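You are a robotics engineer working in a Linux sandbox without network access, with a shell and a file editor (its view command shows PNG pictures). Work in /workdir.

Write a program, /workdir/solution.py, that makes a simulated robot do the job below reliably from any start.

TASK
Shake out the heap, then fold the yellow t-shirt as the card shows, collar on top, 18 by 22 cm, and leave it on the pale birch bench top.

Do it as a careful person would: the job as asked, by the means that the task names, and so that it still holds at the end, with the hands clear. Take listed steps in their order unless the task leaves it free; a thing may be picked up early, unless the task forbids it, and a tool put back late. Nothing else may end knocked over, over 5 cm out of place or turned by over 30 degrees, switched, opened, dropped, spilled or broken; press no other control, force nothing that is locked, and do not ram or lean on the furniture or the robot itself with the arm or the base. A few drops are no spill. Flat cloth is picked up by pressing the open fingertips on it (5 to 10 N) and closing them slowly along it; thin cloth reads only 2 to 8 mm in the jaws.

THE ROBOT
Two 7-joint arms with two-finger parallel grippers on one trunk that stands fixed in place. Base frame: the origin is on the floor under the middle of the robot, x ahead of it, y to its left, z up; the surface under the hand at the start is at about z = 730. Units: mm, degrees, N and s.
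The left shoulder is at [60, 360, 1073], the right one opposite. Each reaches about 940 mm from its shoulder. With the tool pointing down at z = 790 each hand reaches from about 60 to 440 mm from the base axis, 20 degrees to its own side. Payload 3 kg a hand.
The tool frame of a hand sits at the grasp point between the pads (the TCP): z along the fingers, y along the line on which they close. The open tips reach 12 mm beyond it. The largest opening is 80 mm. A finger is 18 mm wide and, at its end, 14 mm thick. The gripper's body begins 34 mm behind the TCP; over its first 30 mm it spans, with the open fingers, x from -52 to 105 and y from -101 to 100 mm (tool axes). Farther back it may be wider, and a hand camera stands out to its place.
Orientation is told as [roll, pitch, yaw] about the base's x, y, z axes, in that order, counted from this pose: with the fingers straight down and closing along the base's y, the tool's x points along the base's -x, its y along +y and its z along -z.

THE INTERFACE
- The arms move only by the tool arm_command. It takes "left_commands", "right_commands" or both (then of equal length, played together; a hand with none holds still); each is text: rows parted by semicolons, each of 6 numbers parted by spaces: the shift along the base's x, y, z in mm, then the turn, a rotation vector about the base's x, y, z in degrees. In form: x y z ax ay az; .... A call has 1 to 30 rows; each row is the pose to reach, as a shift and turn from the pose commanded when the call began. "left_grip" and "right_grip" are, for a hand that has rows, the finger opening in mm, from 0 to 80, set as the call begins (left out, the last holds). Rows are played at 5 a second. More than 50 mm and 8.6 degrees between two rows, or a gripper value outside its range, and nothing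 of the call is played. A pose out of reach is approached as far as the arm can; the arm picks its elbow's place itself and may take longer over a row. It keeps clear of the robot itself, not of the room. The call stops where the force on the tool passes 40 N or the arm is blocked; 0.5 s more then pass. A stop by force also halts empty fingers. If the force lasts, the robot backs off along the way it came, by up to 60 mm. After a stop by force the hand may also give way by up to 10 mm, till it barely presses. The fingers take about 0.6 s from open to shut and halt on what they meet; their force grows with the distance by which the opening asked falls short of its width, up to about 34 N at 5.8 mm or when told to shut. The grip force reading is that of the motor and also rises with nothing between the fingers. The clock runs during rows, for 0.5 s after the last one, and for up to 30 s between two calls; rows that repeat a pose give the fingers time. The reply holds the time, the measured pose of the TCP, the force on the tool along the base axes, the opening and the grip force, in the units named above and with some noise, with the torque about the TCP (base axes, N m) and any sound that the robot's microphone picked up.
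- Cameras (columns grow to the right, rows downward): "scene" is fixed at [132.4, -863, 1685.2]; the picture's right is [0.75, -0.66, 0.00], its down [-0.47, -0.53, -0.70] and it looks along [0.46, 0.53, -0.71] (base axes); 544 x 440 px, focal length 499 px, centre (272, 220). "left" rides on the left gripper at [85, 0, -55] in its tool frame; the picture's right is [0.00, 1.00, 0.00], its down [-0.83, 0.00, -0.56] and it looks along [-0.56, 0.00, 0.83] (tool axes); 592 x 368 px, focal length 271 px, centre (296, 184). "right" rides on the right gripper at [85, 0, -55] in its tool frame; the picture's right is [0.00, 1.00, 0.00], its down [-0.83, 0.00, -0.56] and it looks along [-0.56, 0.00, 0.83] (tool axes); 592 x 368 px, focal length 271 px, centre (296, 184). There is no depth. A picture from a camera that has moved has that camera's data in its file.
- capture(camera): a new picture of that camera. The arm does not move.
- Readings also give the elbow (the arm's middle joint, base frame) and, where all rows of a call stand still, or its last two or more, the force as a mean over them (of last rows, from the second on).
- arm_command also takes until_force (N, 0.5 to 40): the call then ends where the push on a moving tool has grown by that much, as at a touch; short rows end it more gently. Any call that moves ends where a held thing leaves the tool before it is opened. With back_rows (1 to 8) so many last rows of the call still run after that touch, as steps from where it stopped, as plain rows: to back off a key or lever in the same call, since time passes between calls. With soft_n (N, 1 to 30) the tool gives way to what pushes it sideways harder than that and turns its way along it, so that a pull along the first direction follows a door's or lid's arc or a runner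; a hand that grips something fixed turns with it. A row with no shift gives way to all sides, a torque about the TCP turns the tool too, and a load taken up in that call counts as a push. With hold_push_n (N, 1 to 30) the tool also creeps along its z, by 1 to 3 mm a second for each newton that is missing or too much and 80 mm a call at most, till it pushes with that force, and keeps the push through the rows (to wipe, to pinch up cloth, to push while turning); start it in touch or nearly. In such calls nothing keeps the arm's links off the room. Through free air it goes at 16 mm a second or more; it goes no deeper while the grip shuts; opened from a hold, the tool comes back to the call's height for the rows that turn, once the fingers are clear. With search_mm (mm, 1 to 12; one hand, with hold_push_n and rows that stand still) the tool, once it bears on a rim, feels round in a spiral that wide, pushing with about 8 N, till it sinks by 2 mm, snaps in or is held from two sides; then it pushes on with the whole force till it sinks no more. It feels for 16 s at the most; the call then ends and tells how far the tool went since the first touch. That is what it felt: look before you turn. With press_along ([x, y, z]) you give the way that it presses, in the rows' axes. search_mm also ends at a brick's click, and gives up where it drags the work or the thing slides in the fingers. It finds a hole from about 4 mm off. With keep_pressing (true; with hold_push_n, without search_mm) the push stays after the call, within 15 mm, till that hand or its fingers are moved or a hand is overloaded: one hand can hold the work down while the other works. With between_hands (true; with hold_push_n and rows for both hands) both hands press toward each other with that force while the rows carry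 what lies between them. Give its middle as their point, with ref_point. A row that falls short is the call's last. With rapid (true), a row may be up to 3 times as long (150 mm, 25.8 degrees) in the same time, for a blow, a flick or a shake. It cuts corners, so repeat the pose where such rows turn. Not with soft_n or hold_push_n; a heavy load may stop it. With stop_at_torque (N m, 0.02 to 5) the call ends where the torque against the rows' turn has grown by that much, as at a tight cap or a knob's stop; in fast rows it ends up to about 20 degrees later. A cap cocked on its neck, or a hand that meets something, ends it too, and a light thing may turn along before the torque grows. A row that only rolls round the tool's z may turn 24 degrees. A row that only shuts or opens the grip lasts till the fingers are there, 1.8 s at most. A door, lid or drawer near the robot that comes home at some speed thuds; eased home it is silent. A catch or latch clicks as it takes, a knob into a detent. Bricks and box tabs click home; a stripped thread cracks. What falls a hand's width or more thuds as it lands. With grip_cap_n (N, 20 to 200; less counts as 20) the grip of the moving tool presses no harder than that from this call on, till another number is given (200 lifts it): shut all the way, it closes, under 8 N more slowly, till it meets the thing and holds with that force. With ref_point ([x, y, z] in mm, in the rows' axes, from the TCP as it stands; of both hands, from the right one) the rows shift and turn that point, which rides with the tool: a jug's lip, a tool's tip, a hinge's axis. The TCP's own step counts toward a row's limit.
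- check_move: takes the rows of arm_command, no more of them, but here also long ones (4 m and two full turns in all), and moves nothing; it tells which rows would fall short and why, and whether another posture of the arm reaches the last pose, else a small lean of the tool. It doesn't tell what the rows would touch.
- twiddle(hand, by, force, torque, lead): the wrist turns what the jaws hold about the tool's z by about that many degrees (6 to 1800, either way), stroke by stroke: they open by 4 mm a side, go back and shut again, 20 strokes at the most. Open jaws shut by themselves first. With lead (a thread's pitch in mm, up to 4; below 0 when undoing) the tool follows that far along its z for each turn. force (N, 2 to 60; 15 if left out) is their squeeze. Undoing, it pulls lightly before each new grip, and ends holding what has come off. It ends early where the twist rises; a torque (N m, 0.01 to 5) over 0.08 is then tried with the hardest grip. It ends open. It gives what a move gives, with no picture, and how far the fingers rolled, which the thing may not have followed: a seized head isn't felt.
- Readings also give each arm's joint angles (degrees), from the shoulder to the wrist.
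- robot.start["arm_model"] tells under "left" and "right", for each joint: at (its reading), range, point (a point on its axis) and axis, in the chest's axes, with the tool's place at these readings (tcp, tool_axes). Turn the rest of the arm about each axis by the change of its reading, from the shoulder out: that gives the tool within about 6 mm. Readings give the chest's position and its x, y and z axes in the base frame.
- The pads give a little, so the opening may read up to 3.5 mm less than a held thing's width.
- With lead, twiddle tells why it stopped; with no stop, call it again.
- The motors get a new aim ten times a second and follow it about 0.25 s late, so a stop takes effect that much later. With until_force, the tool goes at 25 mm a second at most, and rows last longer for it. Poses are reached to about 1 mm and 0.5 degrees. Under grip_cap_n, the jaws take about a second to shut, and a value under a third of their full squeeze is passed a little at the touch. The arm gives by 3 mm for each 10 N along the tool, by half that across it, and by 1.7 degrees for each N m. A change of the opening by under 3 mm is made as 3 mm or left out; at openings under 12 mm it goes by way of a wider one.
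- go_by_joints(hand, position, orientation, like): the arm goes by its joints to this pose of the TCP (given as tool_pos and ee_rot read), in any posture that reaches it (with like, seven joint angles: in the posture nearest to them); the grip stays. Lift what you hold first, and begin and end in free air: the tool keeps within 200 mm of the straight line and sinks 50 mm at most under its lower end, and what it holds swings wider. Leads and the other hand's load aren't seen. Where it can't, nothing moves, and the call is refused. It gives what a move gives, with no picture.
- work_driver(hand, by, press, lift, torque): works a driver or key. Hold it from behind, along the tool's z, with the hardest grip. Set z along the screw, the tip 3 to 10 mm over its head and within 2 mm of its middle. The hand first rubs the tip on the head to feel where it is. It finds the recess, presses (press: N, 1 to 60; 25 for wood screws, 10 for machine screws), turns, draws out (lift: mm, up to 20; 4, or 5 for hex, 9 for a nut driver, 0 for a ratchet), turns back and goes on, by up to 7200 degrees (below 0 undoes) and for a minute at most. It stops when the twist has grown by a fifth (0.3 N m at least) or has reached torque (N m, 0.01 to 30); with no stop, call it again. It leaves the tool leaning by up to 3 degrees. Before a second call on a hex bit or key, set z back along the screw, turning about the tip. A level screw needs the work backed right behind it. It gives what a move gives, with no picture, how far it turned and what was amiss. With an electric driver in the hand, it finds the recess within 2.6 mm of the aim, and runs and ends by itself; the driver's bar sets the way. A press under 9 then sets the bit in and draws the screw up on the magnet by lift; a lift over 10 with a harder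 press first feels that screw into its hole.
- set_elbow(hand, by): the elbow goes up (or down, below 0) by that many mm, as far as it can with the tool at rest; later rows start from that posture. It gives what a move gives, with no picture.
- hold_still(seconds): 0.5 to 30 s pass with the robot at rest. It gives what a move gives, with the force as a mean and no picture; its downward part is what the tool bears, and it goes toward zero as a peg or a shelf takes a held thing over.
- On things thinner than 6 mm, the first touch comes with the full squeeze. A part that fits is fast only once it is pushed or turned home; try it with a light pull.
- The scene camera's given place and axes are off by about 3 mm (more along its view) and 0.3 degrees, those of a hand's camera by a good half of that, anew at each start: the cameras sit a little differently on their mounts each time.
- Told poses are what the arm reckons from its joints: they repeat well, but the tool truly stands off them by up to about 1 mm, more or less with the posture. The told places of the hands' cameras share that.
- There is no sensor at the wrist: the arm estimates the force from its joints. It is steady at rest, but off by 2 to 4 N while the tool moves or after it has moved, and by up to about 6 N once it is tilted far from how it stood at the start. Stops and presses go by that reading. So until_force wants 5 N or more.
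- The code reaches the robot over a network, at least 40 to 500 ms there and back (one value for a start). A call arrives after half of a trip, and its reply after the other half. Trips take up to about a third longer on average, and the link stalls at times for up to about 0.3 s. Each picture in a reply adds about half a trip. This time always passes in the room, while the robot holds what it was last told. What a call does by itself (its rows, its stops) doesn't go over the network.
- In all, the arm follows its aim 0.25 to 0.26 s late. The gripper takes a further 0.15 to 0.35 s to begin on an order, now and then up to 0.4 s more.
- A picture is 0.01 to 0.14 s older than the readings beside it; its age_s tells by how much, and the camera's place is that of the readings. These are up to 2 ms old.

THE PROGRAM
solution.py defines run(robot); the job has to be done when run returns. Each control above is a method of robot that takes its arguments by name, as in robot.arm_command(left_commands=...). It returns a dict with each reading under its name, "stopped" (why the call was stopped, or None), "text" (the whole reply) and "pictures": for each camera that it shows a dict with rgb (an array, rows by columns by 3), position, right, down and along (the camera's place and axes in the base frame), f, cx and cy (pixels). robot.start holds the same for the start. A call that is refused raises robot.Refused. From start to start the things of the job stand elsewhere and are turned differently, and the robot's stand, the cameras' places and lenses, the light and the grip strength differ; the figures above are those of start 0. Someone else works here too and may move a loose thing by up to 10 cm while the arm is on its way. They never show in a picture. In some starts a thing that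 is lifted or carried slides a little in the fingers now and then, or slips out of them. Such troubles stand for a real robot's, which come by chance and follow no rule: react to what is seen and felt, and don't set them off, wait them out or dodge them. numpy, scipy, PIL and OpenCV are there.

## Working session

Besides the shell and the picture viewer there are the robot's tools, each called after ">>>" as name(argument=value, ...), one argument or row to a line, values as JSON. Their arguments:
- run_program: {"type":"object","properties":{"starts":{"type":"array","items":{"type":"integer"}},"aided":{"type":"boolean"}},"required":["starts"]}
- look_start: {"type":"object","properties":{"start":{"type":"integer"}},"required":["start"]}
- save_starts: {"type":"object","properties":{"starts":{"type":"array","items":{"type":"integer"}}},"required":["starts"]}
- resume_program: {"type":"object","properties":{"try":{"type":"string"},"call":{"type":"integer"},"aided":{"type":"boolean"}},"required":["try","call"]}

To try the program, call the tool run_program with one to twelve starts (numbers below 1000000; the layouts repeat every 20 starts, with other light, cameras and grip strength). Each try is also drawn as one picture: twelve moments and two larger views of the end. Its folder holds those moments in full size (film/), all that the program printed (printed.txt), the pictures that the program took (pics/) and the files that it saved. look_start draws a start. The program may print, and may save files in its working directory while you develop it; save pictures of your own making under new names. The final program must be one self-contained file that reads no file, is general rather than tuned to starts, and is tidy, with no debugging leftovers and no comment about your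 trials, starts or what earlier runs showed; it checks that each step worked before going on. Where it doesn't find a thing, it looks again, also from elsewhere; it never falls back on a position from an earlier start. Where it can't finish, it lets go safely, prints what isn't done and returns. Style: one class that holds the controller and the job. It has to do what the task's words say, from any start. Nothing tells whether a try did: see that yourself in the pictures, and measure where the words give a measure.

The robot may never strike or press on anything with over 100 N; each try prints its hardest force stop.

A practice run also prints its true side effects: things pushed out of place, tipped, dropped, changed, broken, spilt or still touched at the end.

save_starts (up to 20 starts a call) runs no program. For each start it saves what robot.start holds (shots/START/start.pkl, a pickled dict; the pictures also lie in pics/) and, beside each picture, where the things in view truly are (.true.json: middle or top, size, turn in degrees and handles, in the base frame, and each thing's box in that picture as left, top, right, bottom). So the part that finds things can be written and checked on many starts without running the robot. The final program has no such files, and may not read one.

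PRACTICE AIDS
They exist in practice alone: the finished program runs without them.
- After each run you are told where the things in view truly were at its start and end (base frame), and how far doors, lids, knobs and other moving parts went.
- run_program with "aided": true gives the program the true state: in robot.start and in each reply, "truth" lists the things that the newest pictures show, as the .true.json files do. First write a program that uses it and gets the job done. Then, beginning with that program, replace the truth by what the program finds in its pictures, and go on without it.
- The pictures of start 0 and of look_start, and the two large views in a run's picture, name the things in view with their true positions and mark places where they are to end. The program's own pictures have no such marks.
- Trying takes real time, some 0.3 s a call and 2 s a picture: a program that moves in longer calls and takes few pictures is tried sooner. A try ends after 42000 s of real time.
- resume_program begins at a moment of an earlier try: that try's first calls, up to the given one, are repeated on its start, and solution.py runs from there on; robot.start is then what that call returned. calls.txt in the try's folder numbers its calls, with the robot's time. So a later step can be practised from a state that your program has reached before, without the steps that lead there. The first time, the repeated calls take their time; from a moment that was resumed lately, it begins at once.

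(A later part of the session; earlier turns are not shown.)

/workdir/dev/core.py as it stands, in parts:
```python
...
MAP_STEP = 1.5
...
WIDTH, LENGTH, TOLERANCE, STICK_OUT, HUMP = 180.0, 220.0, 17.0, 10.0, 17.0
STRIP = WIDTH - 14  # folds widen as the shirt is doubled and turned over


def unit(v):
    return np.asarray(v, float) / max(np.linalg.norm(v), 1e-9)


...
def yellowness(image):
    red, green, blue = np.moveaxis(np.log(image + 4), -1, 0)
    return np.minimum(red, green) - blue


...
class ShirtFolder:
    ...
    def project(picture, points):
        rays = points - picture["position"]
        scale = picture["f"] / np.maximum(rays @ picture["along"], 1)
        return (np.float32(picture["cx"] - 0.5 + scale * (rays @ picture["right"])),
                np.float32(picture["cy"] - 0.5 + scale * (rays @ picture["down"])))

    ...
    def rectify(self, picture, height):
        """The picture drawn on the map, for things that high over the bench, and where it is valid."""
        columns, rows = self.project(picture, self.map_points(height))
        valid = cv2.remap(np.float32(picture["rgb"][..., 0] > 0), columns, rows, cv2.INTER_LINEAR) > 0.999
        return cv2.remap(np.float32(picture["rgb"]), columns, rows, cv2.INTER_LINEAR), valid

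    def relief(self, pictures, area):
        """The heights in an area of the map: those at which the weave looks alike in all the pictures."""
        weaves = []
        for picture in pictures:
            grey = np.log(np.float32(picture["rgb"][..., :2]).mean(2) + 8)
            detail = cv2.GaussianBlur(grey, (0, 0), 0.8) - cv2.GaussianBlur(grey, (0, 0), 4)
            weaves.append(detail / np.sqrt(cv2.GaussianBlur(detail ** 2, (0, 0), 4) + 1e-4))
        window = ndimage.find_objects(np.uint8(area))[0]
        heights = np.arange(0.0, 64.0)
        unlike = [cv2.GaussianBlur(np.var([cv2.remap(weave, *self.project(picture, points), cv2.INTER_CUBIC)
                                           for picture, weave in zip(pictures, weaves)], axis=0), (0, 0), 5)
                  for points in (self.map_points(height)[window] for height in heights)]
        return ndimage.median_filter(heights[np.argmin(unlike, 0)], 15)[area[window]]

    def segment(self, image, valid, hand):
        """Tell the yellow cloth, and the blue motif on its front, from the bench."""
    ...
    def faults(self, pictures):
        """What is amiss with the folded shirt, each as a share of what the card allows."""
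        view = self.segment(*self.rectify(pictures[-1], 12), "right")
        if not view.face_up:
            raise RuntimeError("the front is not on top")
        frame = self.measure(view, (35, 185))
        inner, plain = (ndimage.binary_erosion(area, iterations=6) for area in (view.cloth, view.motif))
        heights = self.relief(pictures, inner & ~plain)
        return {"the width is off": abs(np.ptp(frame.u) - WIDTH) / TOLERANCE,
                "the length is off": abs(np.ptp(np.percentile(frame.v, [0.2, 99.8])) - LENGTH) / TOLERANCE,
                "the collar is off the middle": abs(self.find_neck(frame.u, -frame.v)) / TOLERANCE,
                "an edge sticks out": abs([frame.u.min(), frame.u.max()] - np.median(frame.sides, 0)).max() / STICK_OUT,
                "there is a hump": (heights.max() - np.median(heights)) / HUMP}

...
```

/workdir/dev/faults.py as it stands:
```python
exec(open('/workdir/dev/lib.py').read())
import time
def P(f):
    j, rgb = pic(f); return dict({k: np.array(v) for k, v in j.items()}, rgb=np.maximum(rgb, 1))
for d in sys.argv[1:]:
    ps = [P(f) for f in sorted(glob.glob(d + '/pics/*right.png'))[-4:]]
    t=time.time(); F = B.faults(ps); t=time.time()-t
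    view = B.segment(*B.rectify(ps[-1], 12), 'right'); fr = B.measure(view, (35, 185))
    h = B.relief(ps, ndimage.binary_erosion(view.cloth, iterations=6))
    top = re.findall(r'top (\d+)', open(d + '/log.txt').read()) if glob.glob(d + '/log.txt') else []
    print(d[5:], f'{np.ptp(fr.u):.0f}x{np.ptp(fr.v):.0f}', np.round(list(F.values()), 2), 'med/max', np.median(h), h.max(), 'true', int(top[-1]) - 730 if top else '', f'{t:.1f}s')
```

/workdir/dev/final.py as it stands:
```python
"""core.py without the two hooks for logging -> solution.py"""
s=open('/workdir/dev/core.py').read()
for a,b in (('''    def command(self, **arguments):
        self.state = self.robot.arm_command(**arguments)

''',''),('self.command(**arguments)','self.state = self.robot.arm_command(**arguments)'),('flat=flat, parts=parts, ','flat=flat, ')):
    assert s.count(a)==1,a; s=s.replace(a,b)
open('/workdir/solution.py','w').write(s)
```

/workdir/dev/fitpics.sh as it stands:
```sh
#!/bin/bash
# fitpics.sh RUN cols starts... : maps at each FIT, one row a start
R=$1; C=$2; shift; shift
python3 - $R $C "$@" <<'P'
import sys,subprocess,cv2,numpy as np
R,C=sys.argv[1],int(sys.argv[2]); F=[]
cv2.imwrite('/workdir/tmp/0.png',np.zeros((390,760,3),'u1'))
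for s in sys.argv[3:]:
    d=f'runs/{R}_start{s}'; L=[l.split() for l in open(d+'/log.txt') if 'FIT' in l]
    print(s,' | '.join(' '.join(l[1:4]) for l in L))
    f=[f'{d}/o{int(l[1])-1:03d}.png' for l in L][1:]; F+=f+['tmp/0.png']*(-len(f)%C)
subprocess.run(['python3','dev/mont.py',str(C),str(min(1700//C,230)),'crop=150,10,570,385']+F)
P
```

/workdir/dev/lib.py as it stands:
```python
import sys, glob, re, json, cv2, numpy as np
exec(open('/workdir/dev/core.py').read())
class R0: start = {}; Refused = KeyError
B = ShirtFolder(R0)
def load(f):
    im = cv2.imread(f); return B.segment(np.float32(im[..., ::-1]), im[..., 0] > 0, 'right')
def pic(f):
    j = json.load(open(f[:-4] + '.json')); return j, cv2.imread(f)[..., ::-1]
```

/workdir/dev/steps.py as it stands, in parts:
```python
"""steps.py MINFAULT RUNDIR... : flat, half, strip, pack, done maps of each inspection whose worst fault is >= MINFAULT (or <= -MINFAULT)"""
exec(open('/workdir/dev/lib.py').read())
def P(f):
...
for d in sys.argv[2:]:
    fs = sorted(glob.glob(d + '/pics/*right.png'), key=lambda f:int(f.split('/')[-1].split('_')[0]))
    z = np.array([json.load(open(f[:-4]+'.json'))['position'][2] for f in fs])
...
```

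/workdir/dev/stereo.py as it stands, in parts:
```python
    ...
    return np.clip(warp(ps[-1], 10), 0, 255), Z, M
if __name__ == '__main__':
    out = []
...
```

```bash
cd /workdir; python3 dev/steps.py 0.0 runs/019_start{216,1*,20*} | cut -c1-150; grep -E "LOOK|FINAL" runs/019_start216/log.txt | tail -2 | cut -c1-50; cp tmp/a.png tmp/b.png; python3 dev/humps.py runs/019_start* | cut -c1-60; cp tmp/a.png tmp/f0.png; grep -h -E "SHORT|STOP" runs/019_*/log.txt | cut -c1-200 | head; dev/fitpics.sh 019 12 112 106 306 319 216 >/dev/null
```

```text
019_216 half 82 strip [167 170 159] n5 -0.5 pack [170 170 164] 1.8 y-8 done [164 168 167] 172x217 n-4 worst 0.59
019_100 half 88 strip [161 168 161] n-2 -1.2 pack [179 176 161] -0.2 y-5 done [173 174 171] 179x221 n1 worst 0.53
019_103 half 85 strip [172 173 164] n6 -3.8 pack [180 180 174] -2.8 y3 done [174 182 177] 184x224 n-3 worst 0.53
019_106 half 91 strip [170 177 165] n0 1.2 pack [182 180 171] 3.3 y4 done [176 179 174] 181x220 n-2 worst 0.47
019_112 half 88 strip [168 173 159] n0 -2.9 pack [181 178 167] -4.3 y8 done [176 173 174] 176x218 n-6 worst 0.53
019_117 half 80 strip [174 167 159] n7 -2.5 pack [174 182 173] 0.4 y-5 done [173 173 168] 174x212 n2 worst 0.71
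019_126 half 82 strip [169 172 160] n9 -4.1 pack [179 180 180] -3.3 y-3 done [180 182 174] 186x221 n-6 worst 0.59
019_146 half 80 strip [168 168 156] n2 0.6 pack [167 167 165] 2.1 y-13 done [176 171 167] 178x223 n5 worst 0.53
019_202 half 92 strip [167 167 159] n-7 -2.0 pack [173 173 171] -1.9 y5 done [180 173 168] 182x217 n-12 worst 0.71
019_206 half 91 strip [163 170 164] n-5 3.6 pack [174 176 167] 2.0 y-6 done [171 174 171] 178x218 n-7 worst 0.41
  LOOK 306 top 772.0 open 0.22 [[404, -45, 733], [
  FINAL [0.54 0.58 0.18 0.24 0.59]
019_start100 [0.07 0.28 0.06 0.45 0.53] 27.0 37.0
019_start103 [0.26 0.14 0.18 0.27 0.53] 27.0 36.0
019_start106 [0.05 0.31 0.12 0.22 0.47] 28.0 46.0
019_start112 [0.22 0.48 0.35 0.25 0.53] 28.0 39.0
019_start117 [0.36 0.71 0.12 0.23 0.29] 28.0 33.0
019_start126 [0.32 0.31 0.35 0.26 0.59] 28.0 38.0
019_start146 [0.09 0.24 0.29 0.44 0.53] 21.0 30.0
019_start202 [0.09 0.64 0.71 0.52 0.71] 26.0 40.0
019_start206 [0.12 0.35 0.41 0.26 0.41] 28.0 35.0
019_start216 [0.48 0.54 0.24 0.29 0.59] 33.0 53.0
```

View /workdir/tmp/f0.png

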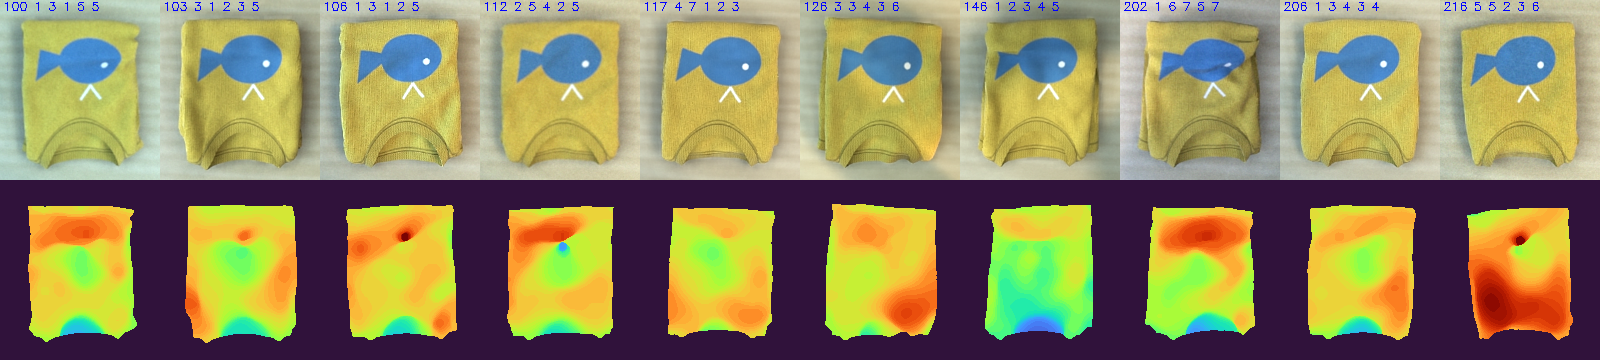

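View /workdir/tmp/a.png

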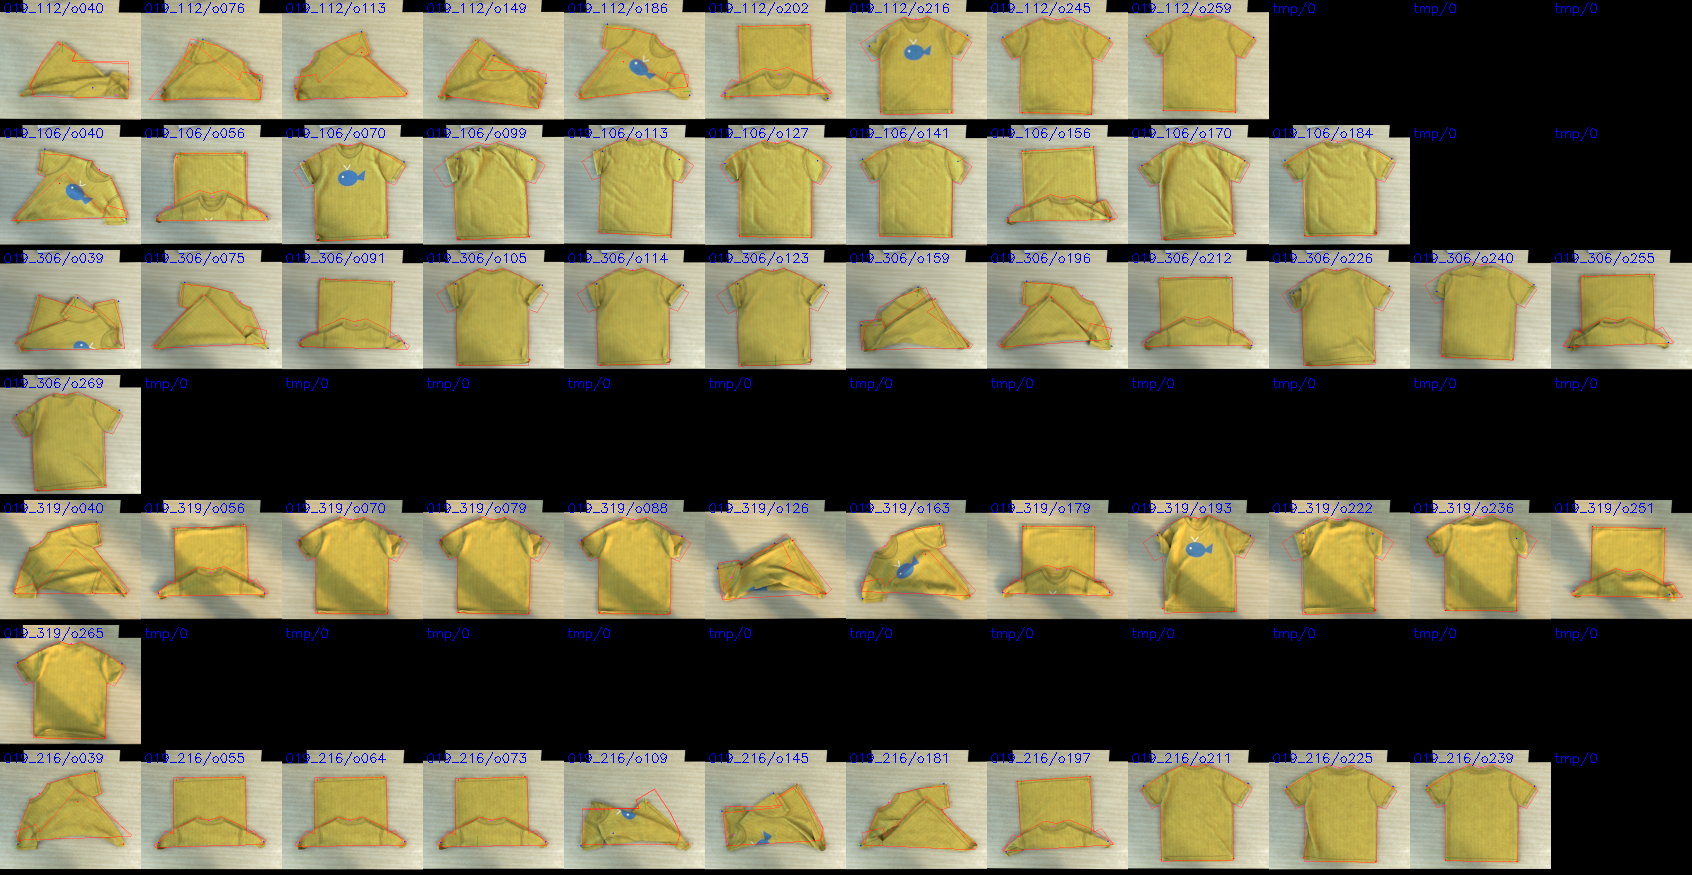

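```bash
cd /workdir; python3 - <<'E'
exec(open('/workdir/dev/lib.py').read())
def P(f):
    j, rgb = pic(f); return dict({k: np.array(v) for k, v in j.items()}, rgb=np.maximum(rgb, 1))
E=[];out=[]
for d in sorted(glob.glob('runs/01[6-9]_*')):
    if d.endswith(('306','319')): continue
    ps=[P(f) for f in sorted(glob.glob(d+'/pics/*right.png'))[-4:]]
    v=B.segment(*B.rectify(ps[-1],12),'right')
    inner,plain=(ndimage.binary_erosion(a,iterations=6) for a in (v.cloth,v.motif))
    h=B.relief(ps,inner&~plain); ring=abs(ndimage.distance_transform_edt(~v.cloth)*1.5-32)<14
    b=np.median(B.relief(ps,ring))
    top=int(re.findall(r'top (\d+)',open(d+'/log.txt').read())[-1])-730 if glob.glob(d+'/log.txt') else None
    out.append(f"{d[5:].replace('start','')} b{b:.0f} m{np.median(h)-b:.0f} t{h.max()-b:.0f}/{top}")
    if top: E.append(h.max()-b-top)
for i in range(0,len(out),4): print(*[o.ljust(30) for o in out[i:i+4]])
print(np.mean(E),np.std(E))
E
```

```text
016_60 b2 m21 t29/33           016_61 b1 m24 t35/37           016_62 b3 m25 t41/43           016_63 b3 m25 t31/33          
016_64 b0 m21 t33/36           016_65 b0 m21 t26/30           016_66 b10 m24 t32/36          016_67 b0 m23 t34/38          
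016_68 b3 m22 t28/33           016_69 b1 m23 t28/33           016_70 b2 m25 t31/35           016_71 b1 m26 t35/37          
017_72 b3 m23 t30/34           017_73 b1 m23 t31/35           017_74 b2 m23 t28/34           017_75 b1 m23 t30/34          
017_76 b0 m23 t29/33           017_77 b0 m23 t30/33           017_78 b6 m24 t34/36           017_79 b6 m23 t29/33          
017_80 b1 m22 t31/34           017_81 b2 m25 t35/36           017_82 b0 m23 t30/34           017_83 b6 m23 t31/38          
018_10013 b3 m25 t35/None      018_1004 b6 m26 t33/None       018_11014 b3 m23 t29/None      018_12015 b3 m24 t33/None     
018_2005 b5 m25 t35/None       018_3006 b0 m23 t32/None       018_4007 b2 m25 t32/None       018_5008 b3 m25 t32/None      
018_6009 b3 m25 t32/None       018_7010 b2 m24 t32/None       018_8011 b1 m24 t29/None       018_9012 b2 m25 t30/None      
019_100 b4 m23 t32/34          019_103 b4 m23 t32/37          019_106 b5 m23 t31/36          019_112 b4 m24 t33/38         
019_117 b1 m27 t32/36          019_126 b4 m24 t34/34          019_146 b0 m21 t30/35          019_202 b2 m24 t36/40         
019_206 b5 m23 t30/34          019_216 b6 m28 t38/42         
-3.676470588235294 1.4083905757426916
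```

```bash
cd /workdir; python3 - <<'E'
s=open('dev/core.py').read()
def rep(a,b):
    global s
    assert s.count(a)==1,a
    s=s.replace(a,b)
rep('''        heights = self.relief(pictures, inner & ~plain)
''','''        around = abs(ndimage.distance_transform_edt(~view.cloth) * MAP_STEP - 32) < 14
        heights = self.relief(pictures, inner & ~plain)
        level = min(np.median(heights), np.median(self.relief(pictures, around)) + STACK)
''')
rep("(heights.max() - np.median(heights)) / HUMP","(heights.max() - level) / HUMP")
rep("np.arange(0.0, 64.0)","np.arange(-10.0, 64.0)")
rep('''is doubled and turned over
''','''is doubled and turned over
STACK = 23.0  # how thick the folded shirt is where its layers lie flat
''')
open('dev/core.py','w').write(s)
E
python3 dev/final.py; python3 -m py_compile solution.py; awk 'length>120{print FNR": "length}' solution.py; python3 dev/faults.py runs/018_* runs/019_start{1*,2*} runs/016_start62 | sed -E 's/^([^ ]+) .* ([0-9.]+) *\].*/\1 \2/' | paste - - - - - -
```

```text
018_start10013 0.71	018_start1004 0.59	018_start11014 0.35	018_start12015 0.59	018_start2005 0.71	018_start3006 0.53
018_start4007 0.53	018_start5008 0.53	018_start6009 0.53	018_start7010 0.53	018_start8011 0.35	018_start9012 0.41
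019_start100 0.53	019_start103 0.53	019_start106 0.47	019_start112 0.59	019_start117 0.53	019_start126 0.65
019_start146 0.53	019_start202 0.76	019_start206 0.41	019_start216 0.88	016_start62 1.06	
```

>>> run_program(
  starts=[21016,32017,43018,54019,65000,76001,87002,98003,123006,234012,345009,456013],
)

```text
start 21016: the program ran to its end; ended at 246 s after 133 calls; force stops 0; side effects: none; picture: runs/020_start21016/film.png
truly, at the start (base frame, mm): pale birch bench top top [650.0, -30.0, 730.0], turned -90.0 degrees; yellow t-shirt middle [487.0, -99.0, 762.0], its own corners (two of the hem, then the upper outer ends) [[566.0, -95.0, 731.0], [494.0, -104.0, 731.0], [438.0, -1.0, 731.0], [542.0, -176.0, 731.0]], the middle of its top edge [403.0, -77.0, 735.0], 21% lying open
truly, at the end (base frame, mm): pale birch bench top top [650.0, -30.0, 730.0], turned -90.0 degrees; yellow t-shirt middle [517.0, 2.0, 744.0], its own corners (two of the hem, then the upper outer ends) [[406.0, -35.0, 738.0], [410.0, 34.0, 740.0], [505.0, -60.0, 753.0], [516.0, 78.0, 739.0]], the middle of its top edge [405.0, 1.0, 740.0], 24% lying open
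The shirt is folded as the card shows.

start 32017: the program ran to its end; ended at 330 s after 148 calls; force stops 0; side effects: none; picture: runs/020_start32017/film.png
truly, at the start (base frame, mm): pale birch bench top top [650.0, -30.0, 730.0], turned -90.0 degrees; yellow t-shirt middle [487.0, -99.0, 762.0], its own corners (two of the hem, then the upper outer ends) [[566.0, -95.0, 731.0], [494.0, -104.0, 731.0], [438.0, -1.0, 731.0], [542.0, -176.0, 731.0]], the middle of its top edge [403.0, -77.0, 735.0], 21% lying open; folding card middle [916.0, -122.0, 863.0], turned -89.0 degrees
truly, at the end (base frame, mm): pale birch bench top top [650.0, -30.0, 730.0], turned -90.0 degrees; yellow t-shirt middle [503.0, 0.0, 744.0], its own corners (two of the hem, then the upper outer ends) [[399.0, -23.0, 734.0], [404.0, 34.0, 731.0], [488.0, -63.0, 747.0], [489.0, 61.0, 741.0]], the middle of its top edge [398.0, 6.0, 740.0], 23% lying open
The shirt is folded as the card shows.

start 43018: the program ran to its end; ended at 981 s after 410 calls; force stops 0; side effects: none; picture: runs/020_start43018/film.png
truly, at the start (base frame, mm): pale birch bench top top [650.0, -30.0, 730.0], turned -90.0 degrees; yellow t-shirt middle [493.0, -81.0, 762.0], its own corners (two of the hem, then the upper outer ends) [[414.0, -85.0, 731.0], [486.0, -76.0, 731.0], [542.0, -179.0, 731.0], [438.0, -4.0, 731.0]], the middle of its top edge [577.0, -103.0, 735.0], 20% lying open; folding card middle [913.0, -140.0, 863.0], turned -91.0 degrees; handle of the big window middle [244.0, 619.0, 1177.0], turned to 0.0 degrees (shut 0.0, open 90.0)
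truly, at the end (base frame, mm): pale birch bench top top [650.0, -30.0, 730.0], turned -90.0 degrees; yellow t-shirt middle [509.0, 2.0, 744.0], its own corners (two of the hem, then the upper outer ends) [[403.0, -50.0, 732.0], [406.0, 45.0, 740.0], [501.0, -30.0, 749.0], [480.0, 50.0, 739.0]], the middle of its top edge [395.0, -4.0, 735.0], 25% lying open; handle of the big window middle [244.0, 619.0, 1177.0], turned to 0.0 degrees (shut 0.0, open 90.0)
truly, parts that move: handle of the big window turns from 0 (shut) to 90 (open) degrees: 0 at the start, 0 to 0 on the way, 0 at the end
Beginning again: the shirt would not lie open.
The shirt is folded as the card shows.

start 54019: the program ran to its end; ended at 322 s after 157 calls; force stops 0; side effects: none; picture: runs/020_start54019/film.png
truly, at the start (base frame, mm): pale birch bench top top [650.0, -30.0, 730.0], turned -90.0 degrees; yellow t-shirt middle [487.0, -99.0, 762.0], its own corners (two of the hem, then the upper outer ends) [[566.0, -95.0, 731.0], [494.0, -104.0, 731.0], [438.0, -1.0, 731.0], [542.0, -176.0, 731.0]], the middle of its top edge [403.0, -77.0, 735.0], 21% lying open
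truly, at the end (base frame, mm): pale birch bench top top [650.0, -30.0, 730.0], turned -90.0 degrees; yellow t-shirt middle [519.0, 2.0, 744.0], its own corners (two of the hem, then the upper outer ends) [[406.0, -57.0, 733.0], [412.0, 34.0, 743.0], [484.0, -59.0, 747.0], [529.0, 71.0, 739.0]], the middle of its top edge [409.0, 2.0, 744.0], 25% lying open; handle of the big window middle [244.0, 619.0, 1177.0], turned to 0.0 degrees (shut 0.0, open 90.0)
truly, parts that move: handle of the big window turns from 0 (shut) to 90 (open) degrees: 0 at the start, 0 to 0 on the way, 0 at the end
The shirt is folded as the card shows.

start 65000: the program ran to its end; ended at 1077 s after 528 calls; force stops 0; side effects: none; picture: runs/020_start65000/film.png
truly, at the start (base frame, mm): pale birch bench top top [650.0, -30.0, 730.0], turned -90.0 degrees; yellow t-shirt middle [487.0, -99.0, 762.0], its own corners (two of the hem, then the upper outer ends) [[566.0, -95.0, 731.0], [494.0, -104.0, 731.0], [438.0, -1.0, 731.0], [542.0, -176.0, 731.0]], the middle of its top edge [403.0, -77.0, 735.0], 21% lying open; folding card middle [905.0, -131.0, 863.0], turned -84.0 degrees
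truly, at the end (base frame, mm): pale birch bench top top [650.0, -30.0, 730.0], turned -90.0 degrees; yellow t-shirt middle [512.0, -3.0, 744.0], its own corners (two of the hem, then the upper outer ends) [[406.0, -60.0, 739.0], [415.0, 37.0, 740.0], [488.0, -72.0, 748.0], [501.0, 63.0, 739.0]], the middle of its top edge [398.0, -6.0, 732.0], 25% lying open
truly, parts that move: sash of the big window turns from 0 (shut) to 80 (open) degrees: 0 at the start, 0 to 0 on the way, 0 at the end
Beginning again: the shirt is not where it was seen.
Looking again: the shirt is not where it was seen.
Beginning again: an edge sticks out.
Looking again: the arms would come too close to each other.
The shirt is folded as the card shows.

start 76001: the program ran to its end; ended at 298 s after 155 calls; force stops 0; side effects: none; picture: runs/020_start76001/film.png
truly, at the start (base frame, mm): pale birch bench top top [650.0, -30.0, 730.0], turned -90.0 degrees; yellow t-shirt middle [487.0, -99.0, 762.0], its own corners (two of the hem, then the upper outer ends) [[566.0, -95.0, 731.0], [494.0, -104.0, 731.0], [438.0, -1.0, 731.0], [542.0, -176.0, 731.0]], the middle of its top edge [403.0, -77.0, 735.0], 21% lying open; folding card middle [902.0, -67.0, 863.0], turned -99.0 degrees
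truly, at the end (base frame, mm): pale birch bench top top [650.0, -30.0, 730.0], turned -90.0 degrees; yellow t-shirt middle [515.0, 3.0, 743.0], its own corners (two of the hem, then the upper outer ends) [[408.0, -28.0, 741.0], [411.0, 44.0, 735.0], [484.0, -61.0, 745.0], [497.0, 67.0, 740.0]], the middle of its top edge [404.0, 19.0, 732.0], 25% lying open; handle of the big window middle [244.0, 619.0, 1177.0], turned to 0.0 degrees (shut 0.0, open 90.0)
truly, parts that move: handle of the big window turns from 0 (shut) to 90 (open) degrees: 0 at the start, 0 to 0 on the way, 0 at the end
The shirt is folded as the card shows.

start 87002: the program ran to its end; ended at 256 s after 133 calls; force stops 0; side effects: none; picture: runs/020_start87002/film.png
truly, at the start (base frame, mm): pale birch bench top top [650.0, -30.0, 730.0], turned -90.0 degrees; yellow t-shirt middle [487.0, -99.0, 762.0], its own corners (two of the hem, then the upper outer ends) [[566.0, -95.0, 731.0], [494.0, -104.0, 731.0], [438.0, -1.0, 731.0], [542.0, -176.0, 731.0]], the middle of its top edge [403.0, -77.0, 735.0], 21% lying open; folding card middle [907.0, -26.0, 863.0], turned -85.0 degrees
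truly, at the end (base frame, mm): pale birch bench top top [650.0, -30.0, 730.0], turned -90.0 degrees; yellow t-shirt middle [509.0, -1.0, 745.0], its own corners (two of the hem, then the upper outer ends) [[406.0, -35.0, 736.0], [412.0, 40.0, 734.0], [490.0, -63.0, 754.0], [519.0, 33.0, 742.0]], the middle of its top edge [397.0, 2.0, 732.0], 25% lying open
The shirt is folded as the card shows.

start 98003: the program ran to its end; ended at 1022 s after 453 calls; force stops 0; side effects: none; picture: runs/020_start98003/film.png
truly, at the start (base frame, mm): pale birch bench top top [650.0, -30.0, 730.0], turned -90.0 degrees; yellow t-shirt middle [493.0, -81.0, 762.0], its own corners (two of the hem, then the upper outer ends) [[414.0, -86.0, 731.0], [486.0, -77.0, 731.0], [542.0, -179.0, 731.0], [438.0, -4.0, 731.0]], the middle of its top edge [577.0, -103.0, 735.0], 20% lying open
truly, at the end (base frame, mm): pale birch bench top top [650.0, -30.0, 730.0], turned -90.0 degrees; yellow t-shirt middle [505.0, -1.0, 744.0], its own corners (two of the hem, then the upper outer ends) [[404.0, -38.0, 738.0], [407.0, 48.0, 735.0], [491.0, -54.0, 745.0], [490.0, 55.0, 739.0]], the middle of its top edge [399.0, 2.0, 736.0], 25% lying open; handle of the big window middle [244.0, 619.0, 1177.0], turned to 0.0 degrees (shut 0.0, open 90.0)
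truly, parts that move: sash of the big window turns from 0 (shut) to 80 (open) degrees: 0 at the start, 0 to 0 on the way, 0 at the end; handle of the big window turns from 0 (shut) to 90 (open) degrees: 0 at the start, 0 to 0 on the way, 0 at the end
Beginning again: an edge sticks out.
Looking again: the arms would come too close to each other.
The shirt is folded as the card shows.

start 123006: the program ran to its end; ended at 370 s after 193 calls; force stops 0; side effects: none; picture: runs/020_start123006/film.png
truly, at the start (base frame, mm): pale birch bench top top [650.0, -30.0, 730.0], turned -90.0 degrees; yellow t-shirt middle [493.0, -81.0, 762.0], its own corners (two of the hem, then the upper outer ends) [[414.0, -86.0, 731.0], [486.0, -77.0, 731.0], [542.0, -179.0, 731.0], [438.0, -4.0, 731.0]], the middle of its top edge [577.0, -103.0, 735.0], 20% lying open; handle of the big window middle [244.0, 619.0, 1177.0], turned to 0.0 degrees (shut 0.0, open 90.0); folding card middle [900.0, -50.0, 863.0], turned -81.0 degrees
truly, at the end (base frame, mm): pale birch bench top top [650.0, -30.0, 730.0], turned -90.0 degrees; yellow t-shirt middle [503.0, -2.0, 745.0], its own corners (two of the hem, then the upper outer ends) [[402.0, -48.0, 739.0], [404.0, 39.0, 733.0], [481.0, -67.0, 751.0], [480.0, 63.0, 744.0]], the middle of its top edge [397.0, -2.0, 736.0], 23% lying open; handle of the big window middle [244.0, 619.0, 1177.0], turned to 0.0 degrees (shut 0.0, open 90.0)
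truly, parts that move: handle of the big window turns from 0 (shut) to 90 (open) degrees: 0 at the start, 0 to 0 on the way, 0 at the end
The shirt is folded as the card shows.

start 234012: the program ran to its end; ended at 1243 s after 565 calls; force stops 0; side effects: none; picture: runs/020_start234012/film.png
truly, at the start (base frame, mm): pale birch bench top top [650.0, -30.0, 730.0], turned -90.0 degrees; yellow t-shirt middle [493.0, -81.0, 762.0], its own corners (two of the hem, then the upper outer ends) [[414.0, -86.0, 731.0], [486.0, -77.0, 731.0], [542.0, -179.0, 731.0], [438.0, -4.0, 731.0]], the middle of its top edge [577.0, -103.0, 735.0], 20% lying open; folding card middle [903.0, -97.0, 863.0], turned -83.0 degrees
truly, at the end (base frame, mm): pale birch bench top top [650.0, -30.0, 730.0], turned -90.0 degrees; yellow t-shirt middle [510.0, -3.0, 743.0], its own corners (two of the hem, then the upper outer ends) [[407.0, -54.0, 733.0], [411.0, 29.0, 736.0], [488.0, -64.0, 753.0], [503.0, 67.0, 739.0]], the middle of its top edge [400.0, -9.0, 734.0], 25% lying open
truly, parts that move: sash of the big window turns from 0 (shut) to 80 (open) degrees: 0 at the start, 0 to 0 on the way, 0 at the end
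Beginning again: an edge sticks out.
Looking again: the arms would come too close to each other.
The shirt is folded as the card shows.

start 345009: the program ran to its end; ended at 349 s after 155 calls; force stops 0; side effects: none; picture: runs/020_start345009/film.png
truly, at the start (base frame, mm): pale birch bench top top [650.0, -30.0, 730.0], turned -90.0 degrees; yellow t-shirt middle [487.0, -99.0, 762.0], its own corners (two of the hem, then the upper outer ends) [[566.0, -95.0, 731.0], [494.0, -104.0, 731.0], [438.0, -1.0, 731.0], [542.0, -176.0, 731.0]], the middle of its top edge [403.0, -77.0, 735.0], 21% lying open; folding card middle [916.0, -32.0, 863.0], turned -87.0 degrees
truly, at the end (base frame, mm): pale birch bench top top [650.0, -30.0, 730.0], turned -90.0 degrees; yellow t-shirt middle [514.0, 8.0, 743.0], its own corners (two of the hem, then the upper outer ends) [[389.0, -36.0, 737.0], [413.0, 42.0, 735.0], [489.0, -46.0, 744.0], [506.0, 73.0, 743.0]], the middle of its top edge [401.0, 24.0, 737.0], 26% lying open
The shirt is folded as the card shows.

start 456013: the program ran to its end; ended at 439 s after 184 calls; force stops 0; side effects: none; picture: runs/020_start456013/film.png
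truly, at the start (base frame, mm): pale birch bench top top [650.0, -30.0, 730.0], turned -90.0 degrees; yellow t-shirt middle [493.0, -81.0, 762.0], its own corners (two of the hem, then the upper outer ends) [[414.0, -85.0, 731.0], [486.0, -76.0, 731.0], [542.0, -179.0, 731.0], [438.0, -4.0, 731.0]], the middle of its top edge [577.0, -103.0, 735.0], 20% lying open; folding card middle [912.0, -54.0, 863.0], turned -90.0 degrees
truly, at the end (base frame, mm): pale birch bench top top [650.0, -30.0, 730.0], turned -90.0 degrees; yellow t-shirt middle [510.0, 2.0, 745.0], its own corners (two of the hem, then the upper outer ends) [[400.0, -31.0, 733.0], [404.0, 36.0, 738.0], [508.0, -46.0, 743.0], [498.0, 70.0, 739.0]], the middle of its top edge [401.0, 2.0, 739.0], 24% lying open; handle of the big window middle [244.0, 619.0, 1177.0], turned to 0.0 degrees (shut 0.0, open 90.0)
truly, parts that move: handle of the big window turns from 0 (shut) to 90 (open) degrees: 0 at the start, 0 to 0 on the way, 0 at the end
The shirt is folded as the card shows.
```

```bash
cd /workdir; cp solution.py dev/solution_020.py; echo "shares of the card's limits: width length collar stick-out hump"; python3 dev/faults.py runs/020_start* | sed -E 's/ med.*//'; python3 dev/stereo.py runs/020_start* | cut -c10-42 | paste - - -
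```

```text
shares of the card's limits: width length collar stick-out hump
020_start123006 173x212 [0.44 0.6  0.12 0.14 0.76]
020_start21016 178x223 [0.13 0.23 0.18 0.61 0.53]
020_start234012 182x224 [0.14 0.17 0.06 0.52 0.59]
020_start32017 181x215 [0.06 0.66 0.24 0.41 0.71]
020_start345009 187x221 [0.43 0.25 0.06 0.46 0.47]
020_start43018 188x222 [0.44 0.14 0.29 0.59 0.65]
020_start456013 172x216 [0.47 0.58 0.   0.32 0.59]
020_start54019 182x216 [0.09 0.59 0.18 0.46 0.53]
020_start65000 179x226 [0.05 0.07 0.53 0.37 0.53]
020_start76001 183x223 [0.18 0.23 0.71 0.56 0.41]
020_start87002 175x225 [0.32 0.17 0.18 0.2  0.59]
020_start98003 185x221 [0.32 0.34 0.53 0.46 0.53]
123006 rect 171x217 fill 0.94 ben	21016 rect 177x226 fill 0.91 benc	234012 rect 186x231 fill 0.86 ben
32017 rect 179x218 fill 0.93 benc	345009 rect 189x223 fill 0.90 ben	43018 rect 188x229 fill 0.88 benc
456013 rect 174x220 fill 0.92 ben	54019 rect 182x224 fill 0.90 benc	65000 rect 181x232 fill 0.90 benc
76001 rect 185x229 fill 0.89 benc	87002 rect 179x231 fill 0.90 benc	98003 rect 185x224 fill 0.89 benc
```

View /workdir/tmp/a.png

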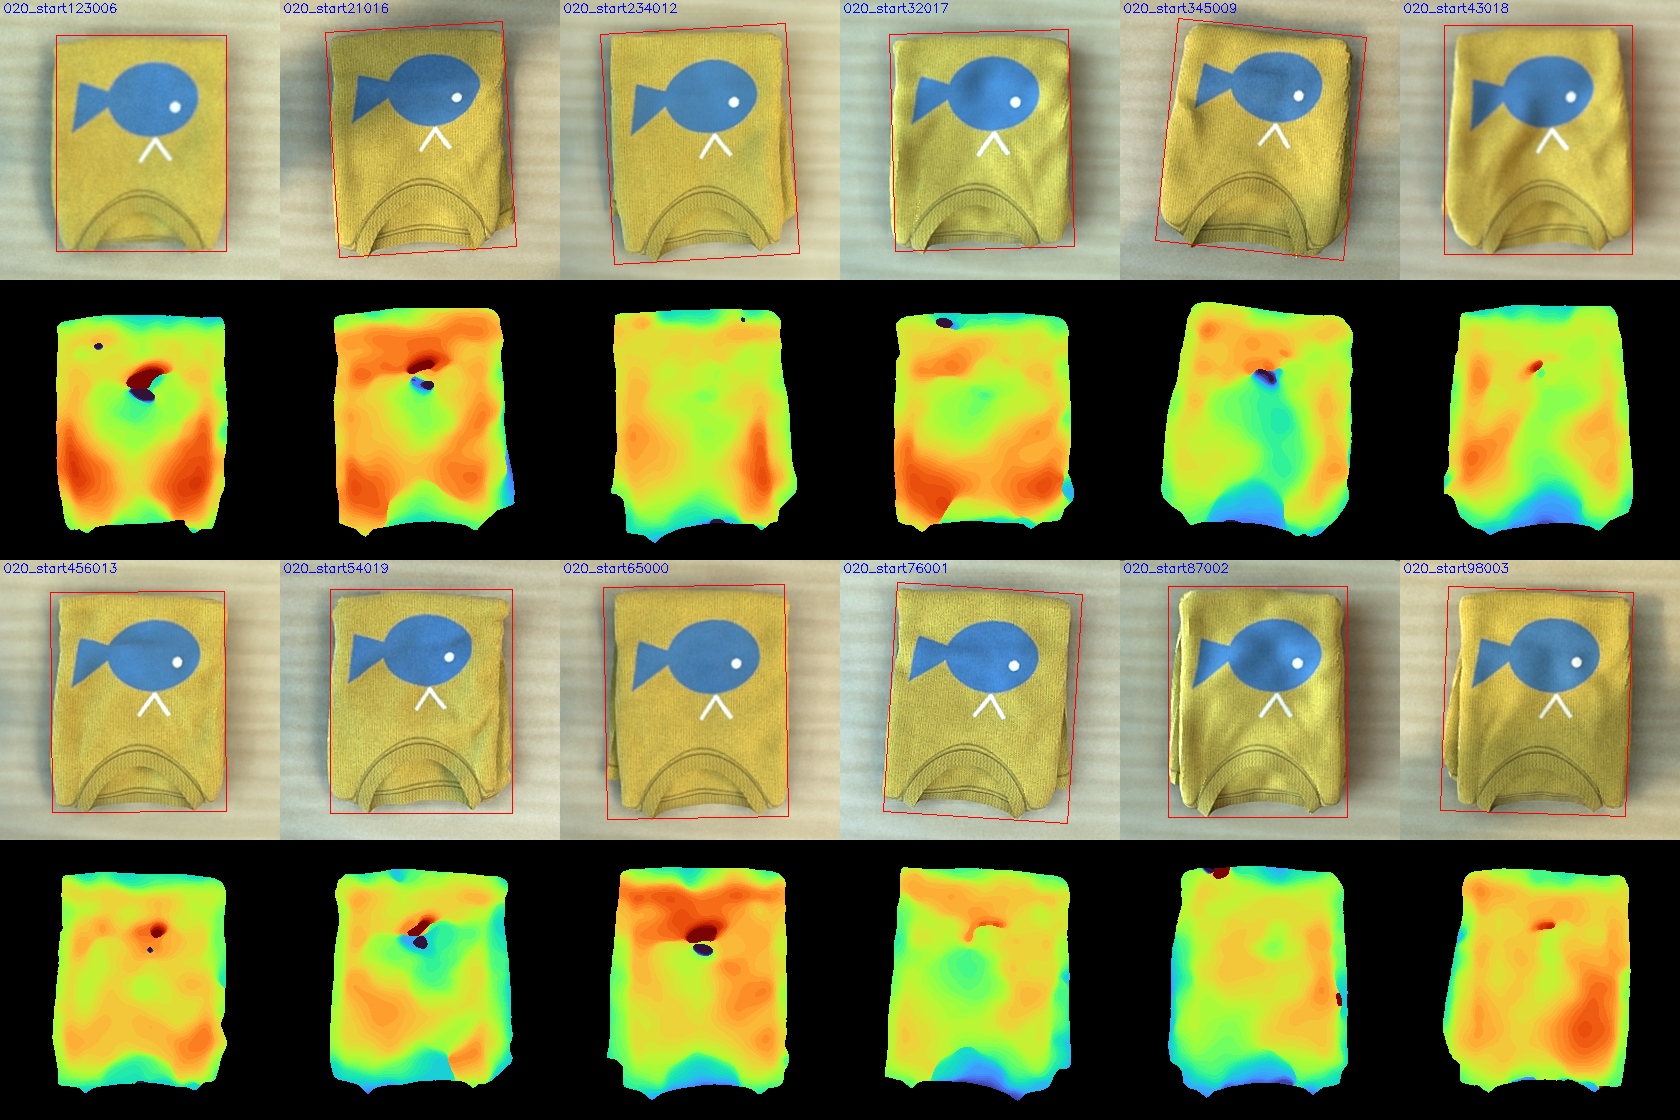

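```bash
cd /workdir; cat > dev/surveys.py <<'E'
exec(open('/workdir/dev/lib.py').read())
def P(f):
    j, rgb = pic(f); return dict({k: np.array(v) for k, v in j.items()}, rgb=np.maximum(rgb, 1))
out=[]
for d in sys.argv[1:]:
    for f in sorted(glob.glob(d + '/pics/*right.png'), key=lambda f:int(f.split('/')[-1].split('_')[0])):
        p=P(f)
        if abs(p['position'][2]-1300)>10: continue
        im,valid=B.rectify(p,3); v=B.segment(im,valid,'right')
        im=np.uint8(np.clip(im*215/np.percentile(im,97),0,255))[...,::-1].copy()
        cv2.drawContours(im,cv2.findContours(np.uint8(v.cloth),0,1)[0],-1,(0,0,255),2)
        im=cv2.resize(im[10:385,160:560],(140,131),interpolation=cv2.INTER_AREA); cv2.putText(im,d[14:]+' '+f.split('/')[-1][:3],(2,10),0,.38,(255,0,0),1); out.append(im)
    out+=[out[0]*0]*(-len(out)%12)
cv2.imwrite('/workdir/tmp/a.png',np.vstack([np.hstack(out[i:i+12]) for i in range(0,len(out),12)]))
E
python3 dev/surveys.py runs/020_start{65000,43018,234012}; ls runs/020_start65000/pics | grep png | sed 's/_\(.\).*/\1/' | tr '\n' ' '
```

```text
000l 000r 000s 005r 009r 020l 022l 034r 036r 051r 056l 057r 072r 076l 077r 090r 093l 094r 107r 112r 113l 124r 129l 130r 141r 144l 145r 158r 161l 162r 171r 174r 185l 187l 197r 199r 212r 216l 217r 229r 233l 234r 245r 248l 249r 257r 261l 262r 273r 276l 277r 289r 292l 293r 304r 308r 309l 319r 323l 324r 334r 337l 338r 350r 353l 354r 365r 368r 370r 372r 374r 383r 387r 396l 404r 408r 417l 419l 429r 431r 442r 446l 447r 459r 462l 463r 474r 477l 478r 488r 493l 494r 504r 507l 508r 519r 523r 524l 533r 537l 538r 548r 551l 552r 562r 565l 566r 576r 579r 581r 583r 585r 
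```

View /workdir/tmp/a.png

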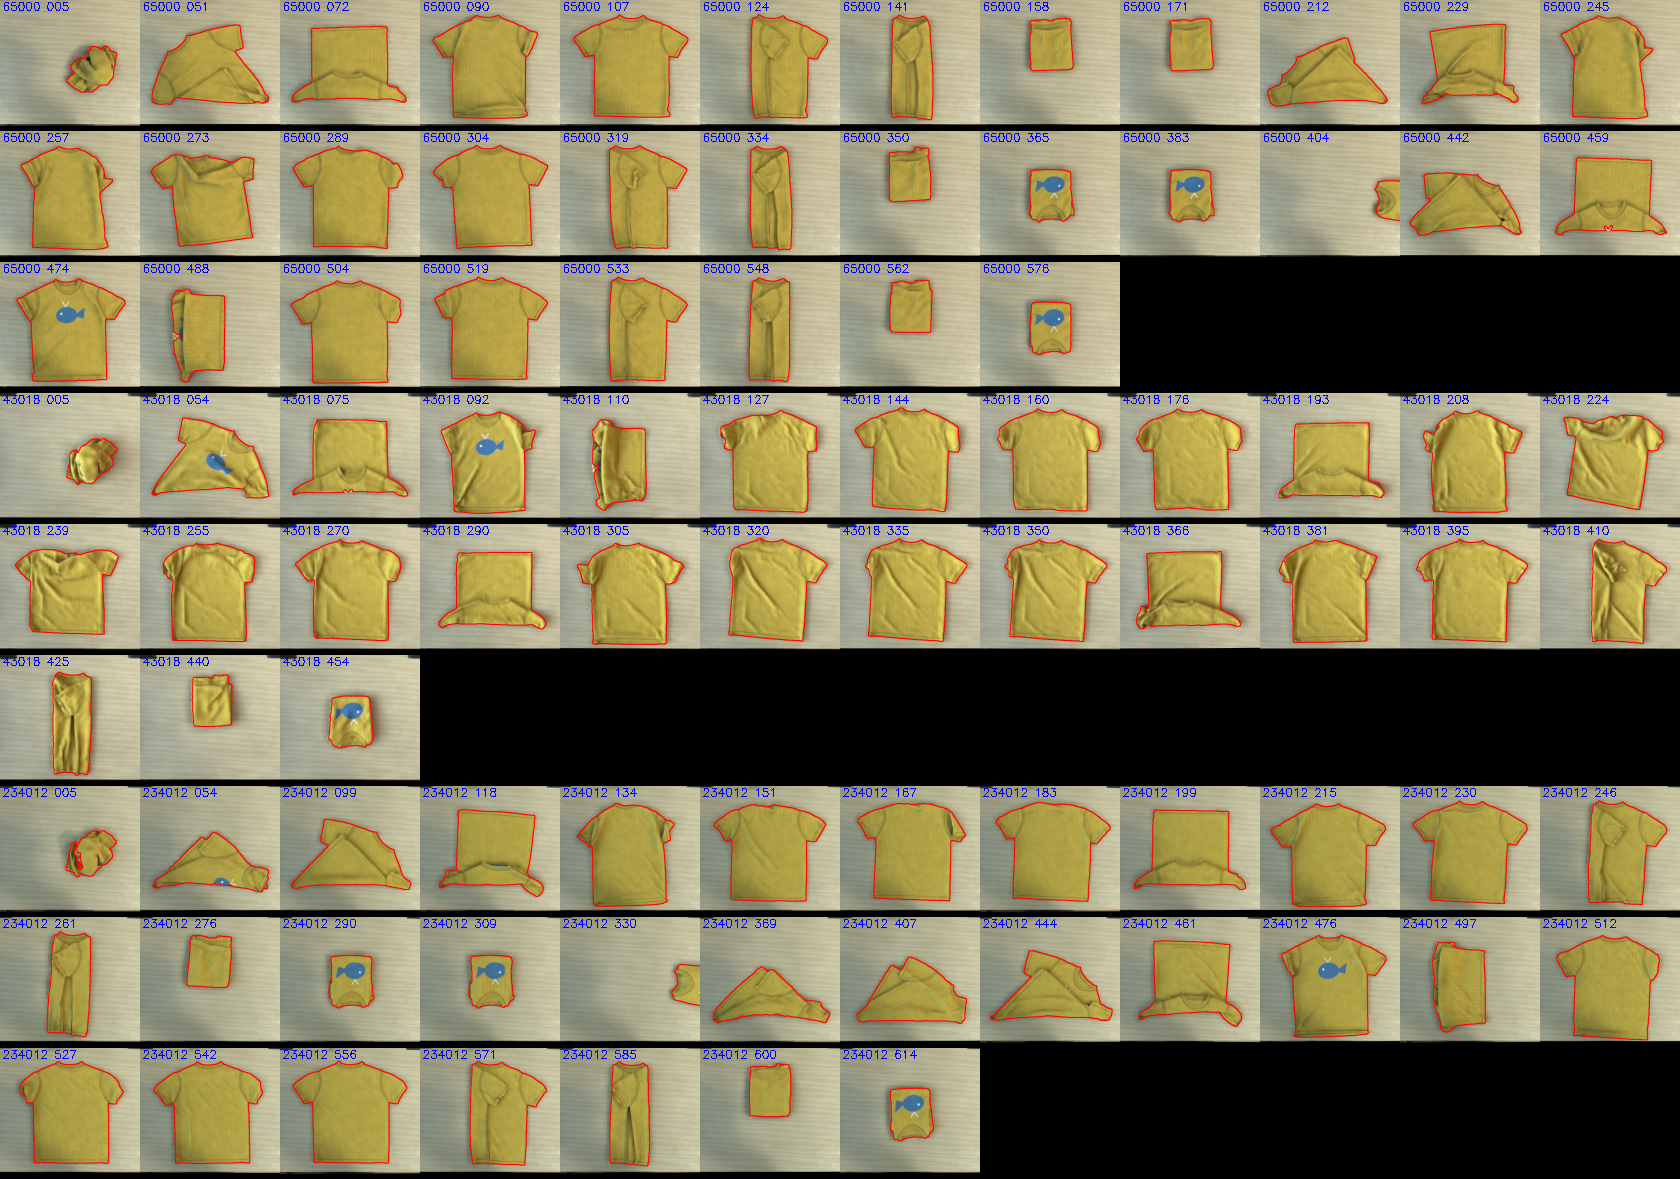

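```bash
cd /workdir; cat > dev/edges.py <<'E'
exec(open('/workdir/dev/lib.py').read())
def P(f):
    j, rgb = pic(f); return dict({k: np.array(v) for k, v in j.items()}, rgb=np.maximum(rgb, 1))
def tcp(p):
    z=0.826*p['along']-0.564*p['down']; x=-0.564*p['along']-0.826*p['down']; return p['position']-85*x+55*z
def profile(p):
    line=tcp(p)[:2]+np.arange(-35,36)[:,None]*unit(p['right'][:2])
    c,r=B.project(p,np.insert(line,2,734,axis=1)[None])
    col=cv2.remap(cv2.blur(np.float32(p['rgb']),(3,7)),c,r,cv2.INTER_LINEAR)[0]
    return yellowness(col),col,c[0],r[0]
if __name__=='__main__':
    d='runs/020_start65000/pics/'; out=[]
    for n in ('020_left','158_right','161_left','162_right','185_left','245_right','248_left','249_right'):
        p=P(d+n+'.png'); h=n[4:]
        if p['position'][2]>1200: B.segment(*B.rectify(p,3),h); print(n,round(B.yellow_from[h],2)); continue
        y,col,c,r=profile(p); print(n,np.round(y[::4],2).tolist().__str__().replace('000000','')[:0],' '.join(f'{v:.2f}' for v in y[::4]))
        im=p['rgb'][...,::-1].copy()
        for a,b,v in zip(c,r,y): cv2.circle(im,(int(a),int(b)),1,(0,0,255) if v>B.yellow_from[h] else (255,0,0),-1)
        out.append(im[100:368,100:500])
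    cv2.imwrite('tmp/a.png',np.hstack(out))
E
python3 dev/edges.py
```

```text
020_left 0.45
158_right 0.46
161_left  0.12 0.13 0.12 0.09 0.10 0.24 0.59 0.63 0.63 0.67 0.66 0.66 0.66 0.65 0.64 0.64 0.65 0.65
162_right  0.83 0.86 0.88 0.88 0.77 0.61 0.53 0.42 0.31 0.22 0.21 0.20 0.20 0.18 0.17 0.17 0.15 0.15
185_left 0.45
245_right 0.47
248_left  0.71 0.70 0.70 0.70 0.67 0.67 0.69 0.73 0.74 0.67 0.15 0.15 0.16 0.15 0.15 0.16 0.17 0.16
249_right  0.19 0.19 0.20 0.22 0.21 0.20 0.20 0.22 0.23 0.24 0.26 0.25 0.24 0.49 0.82 1.05 1.07 0.84
```

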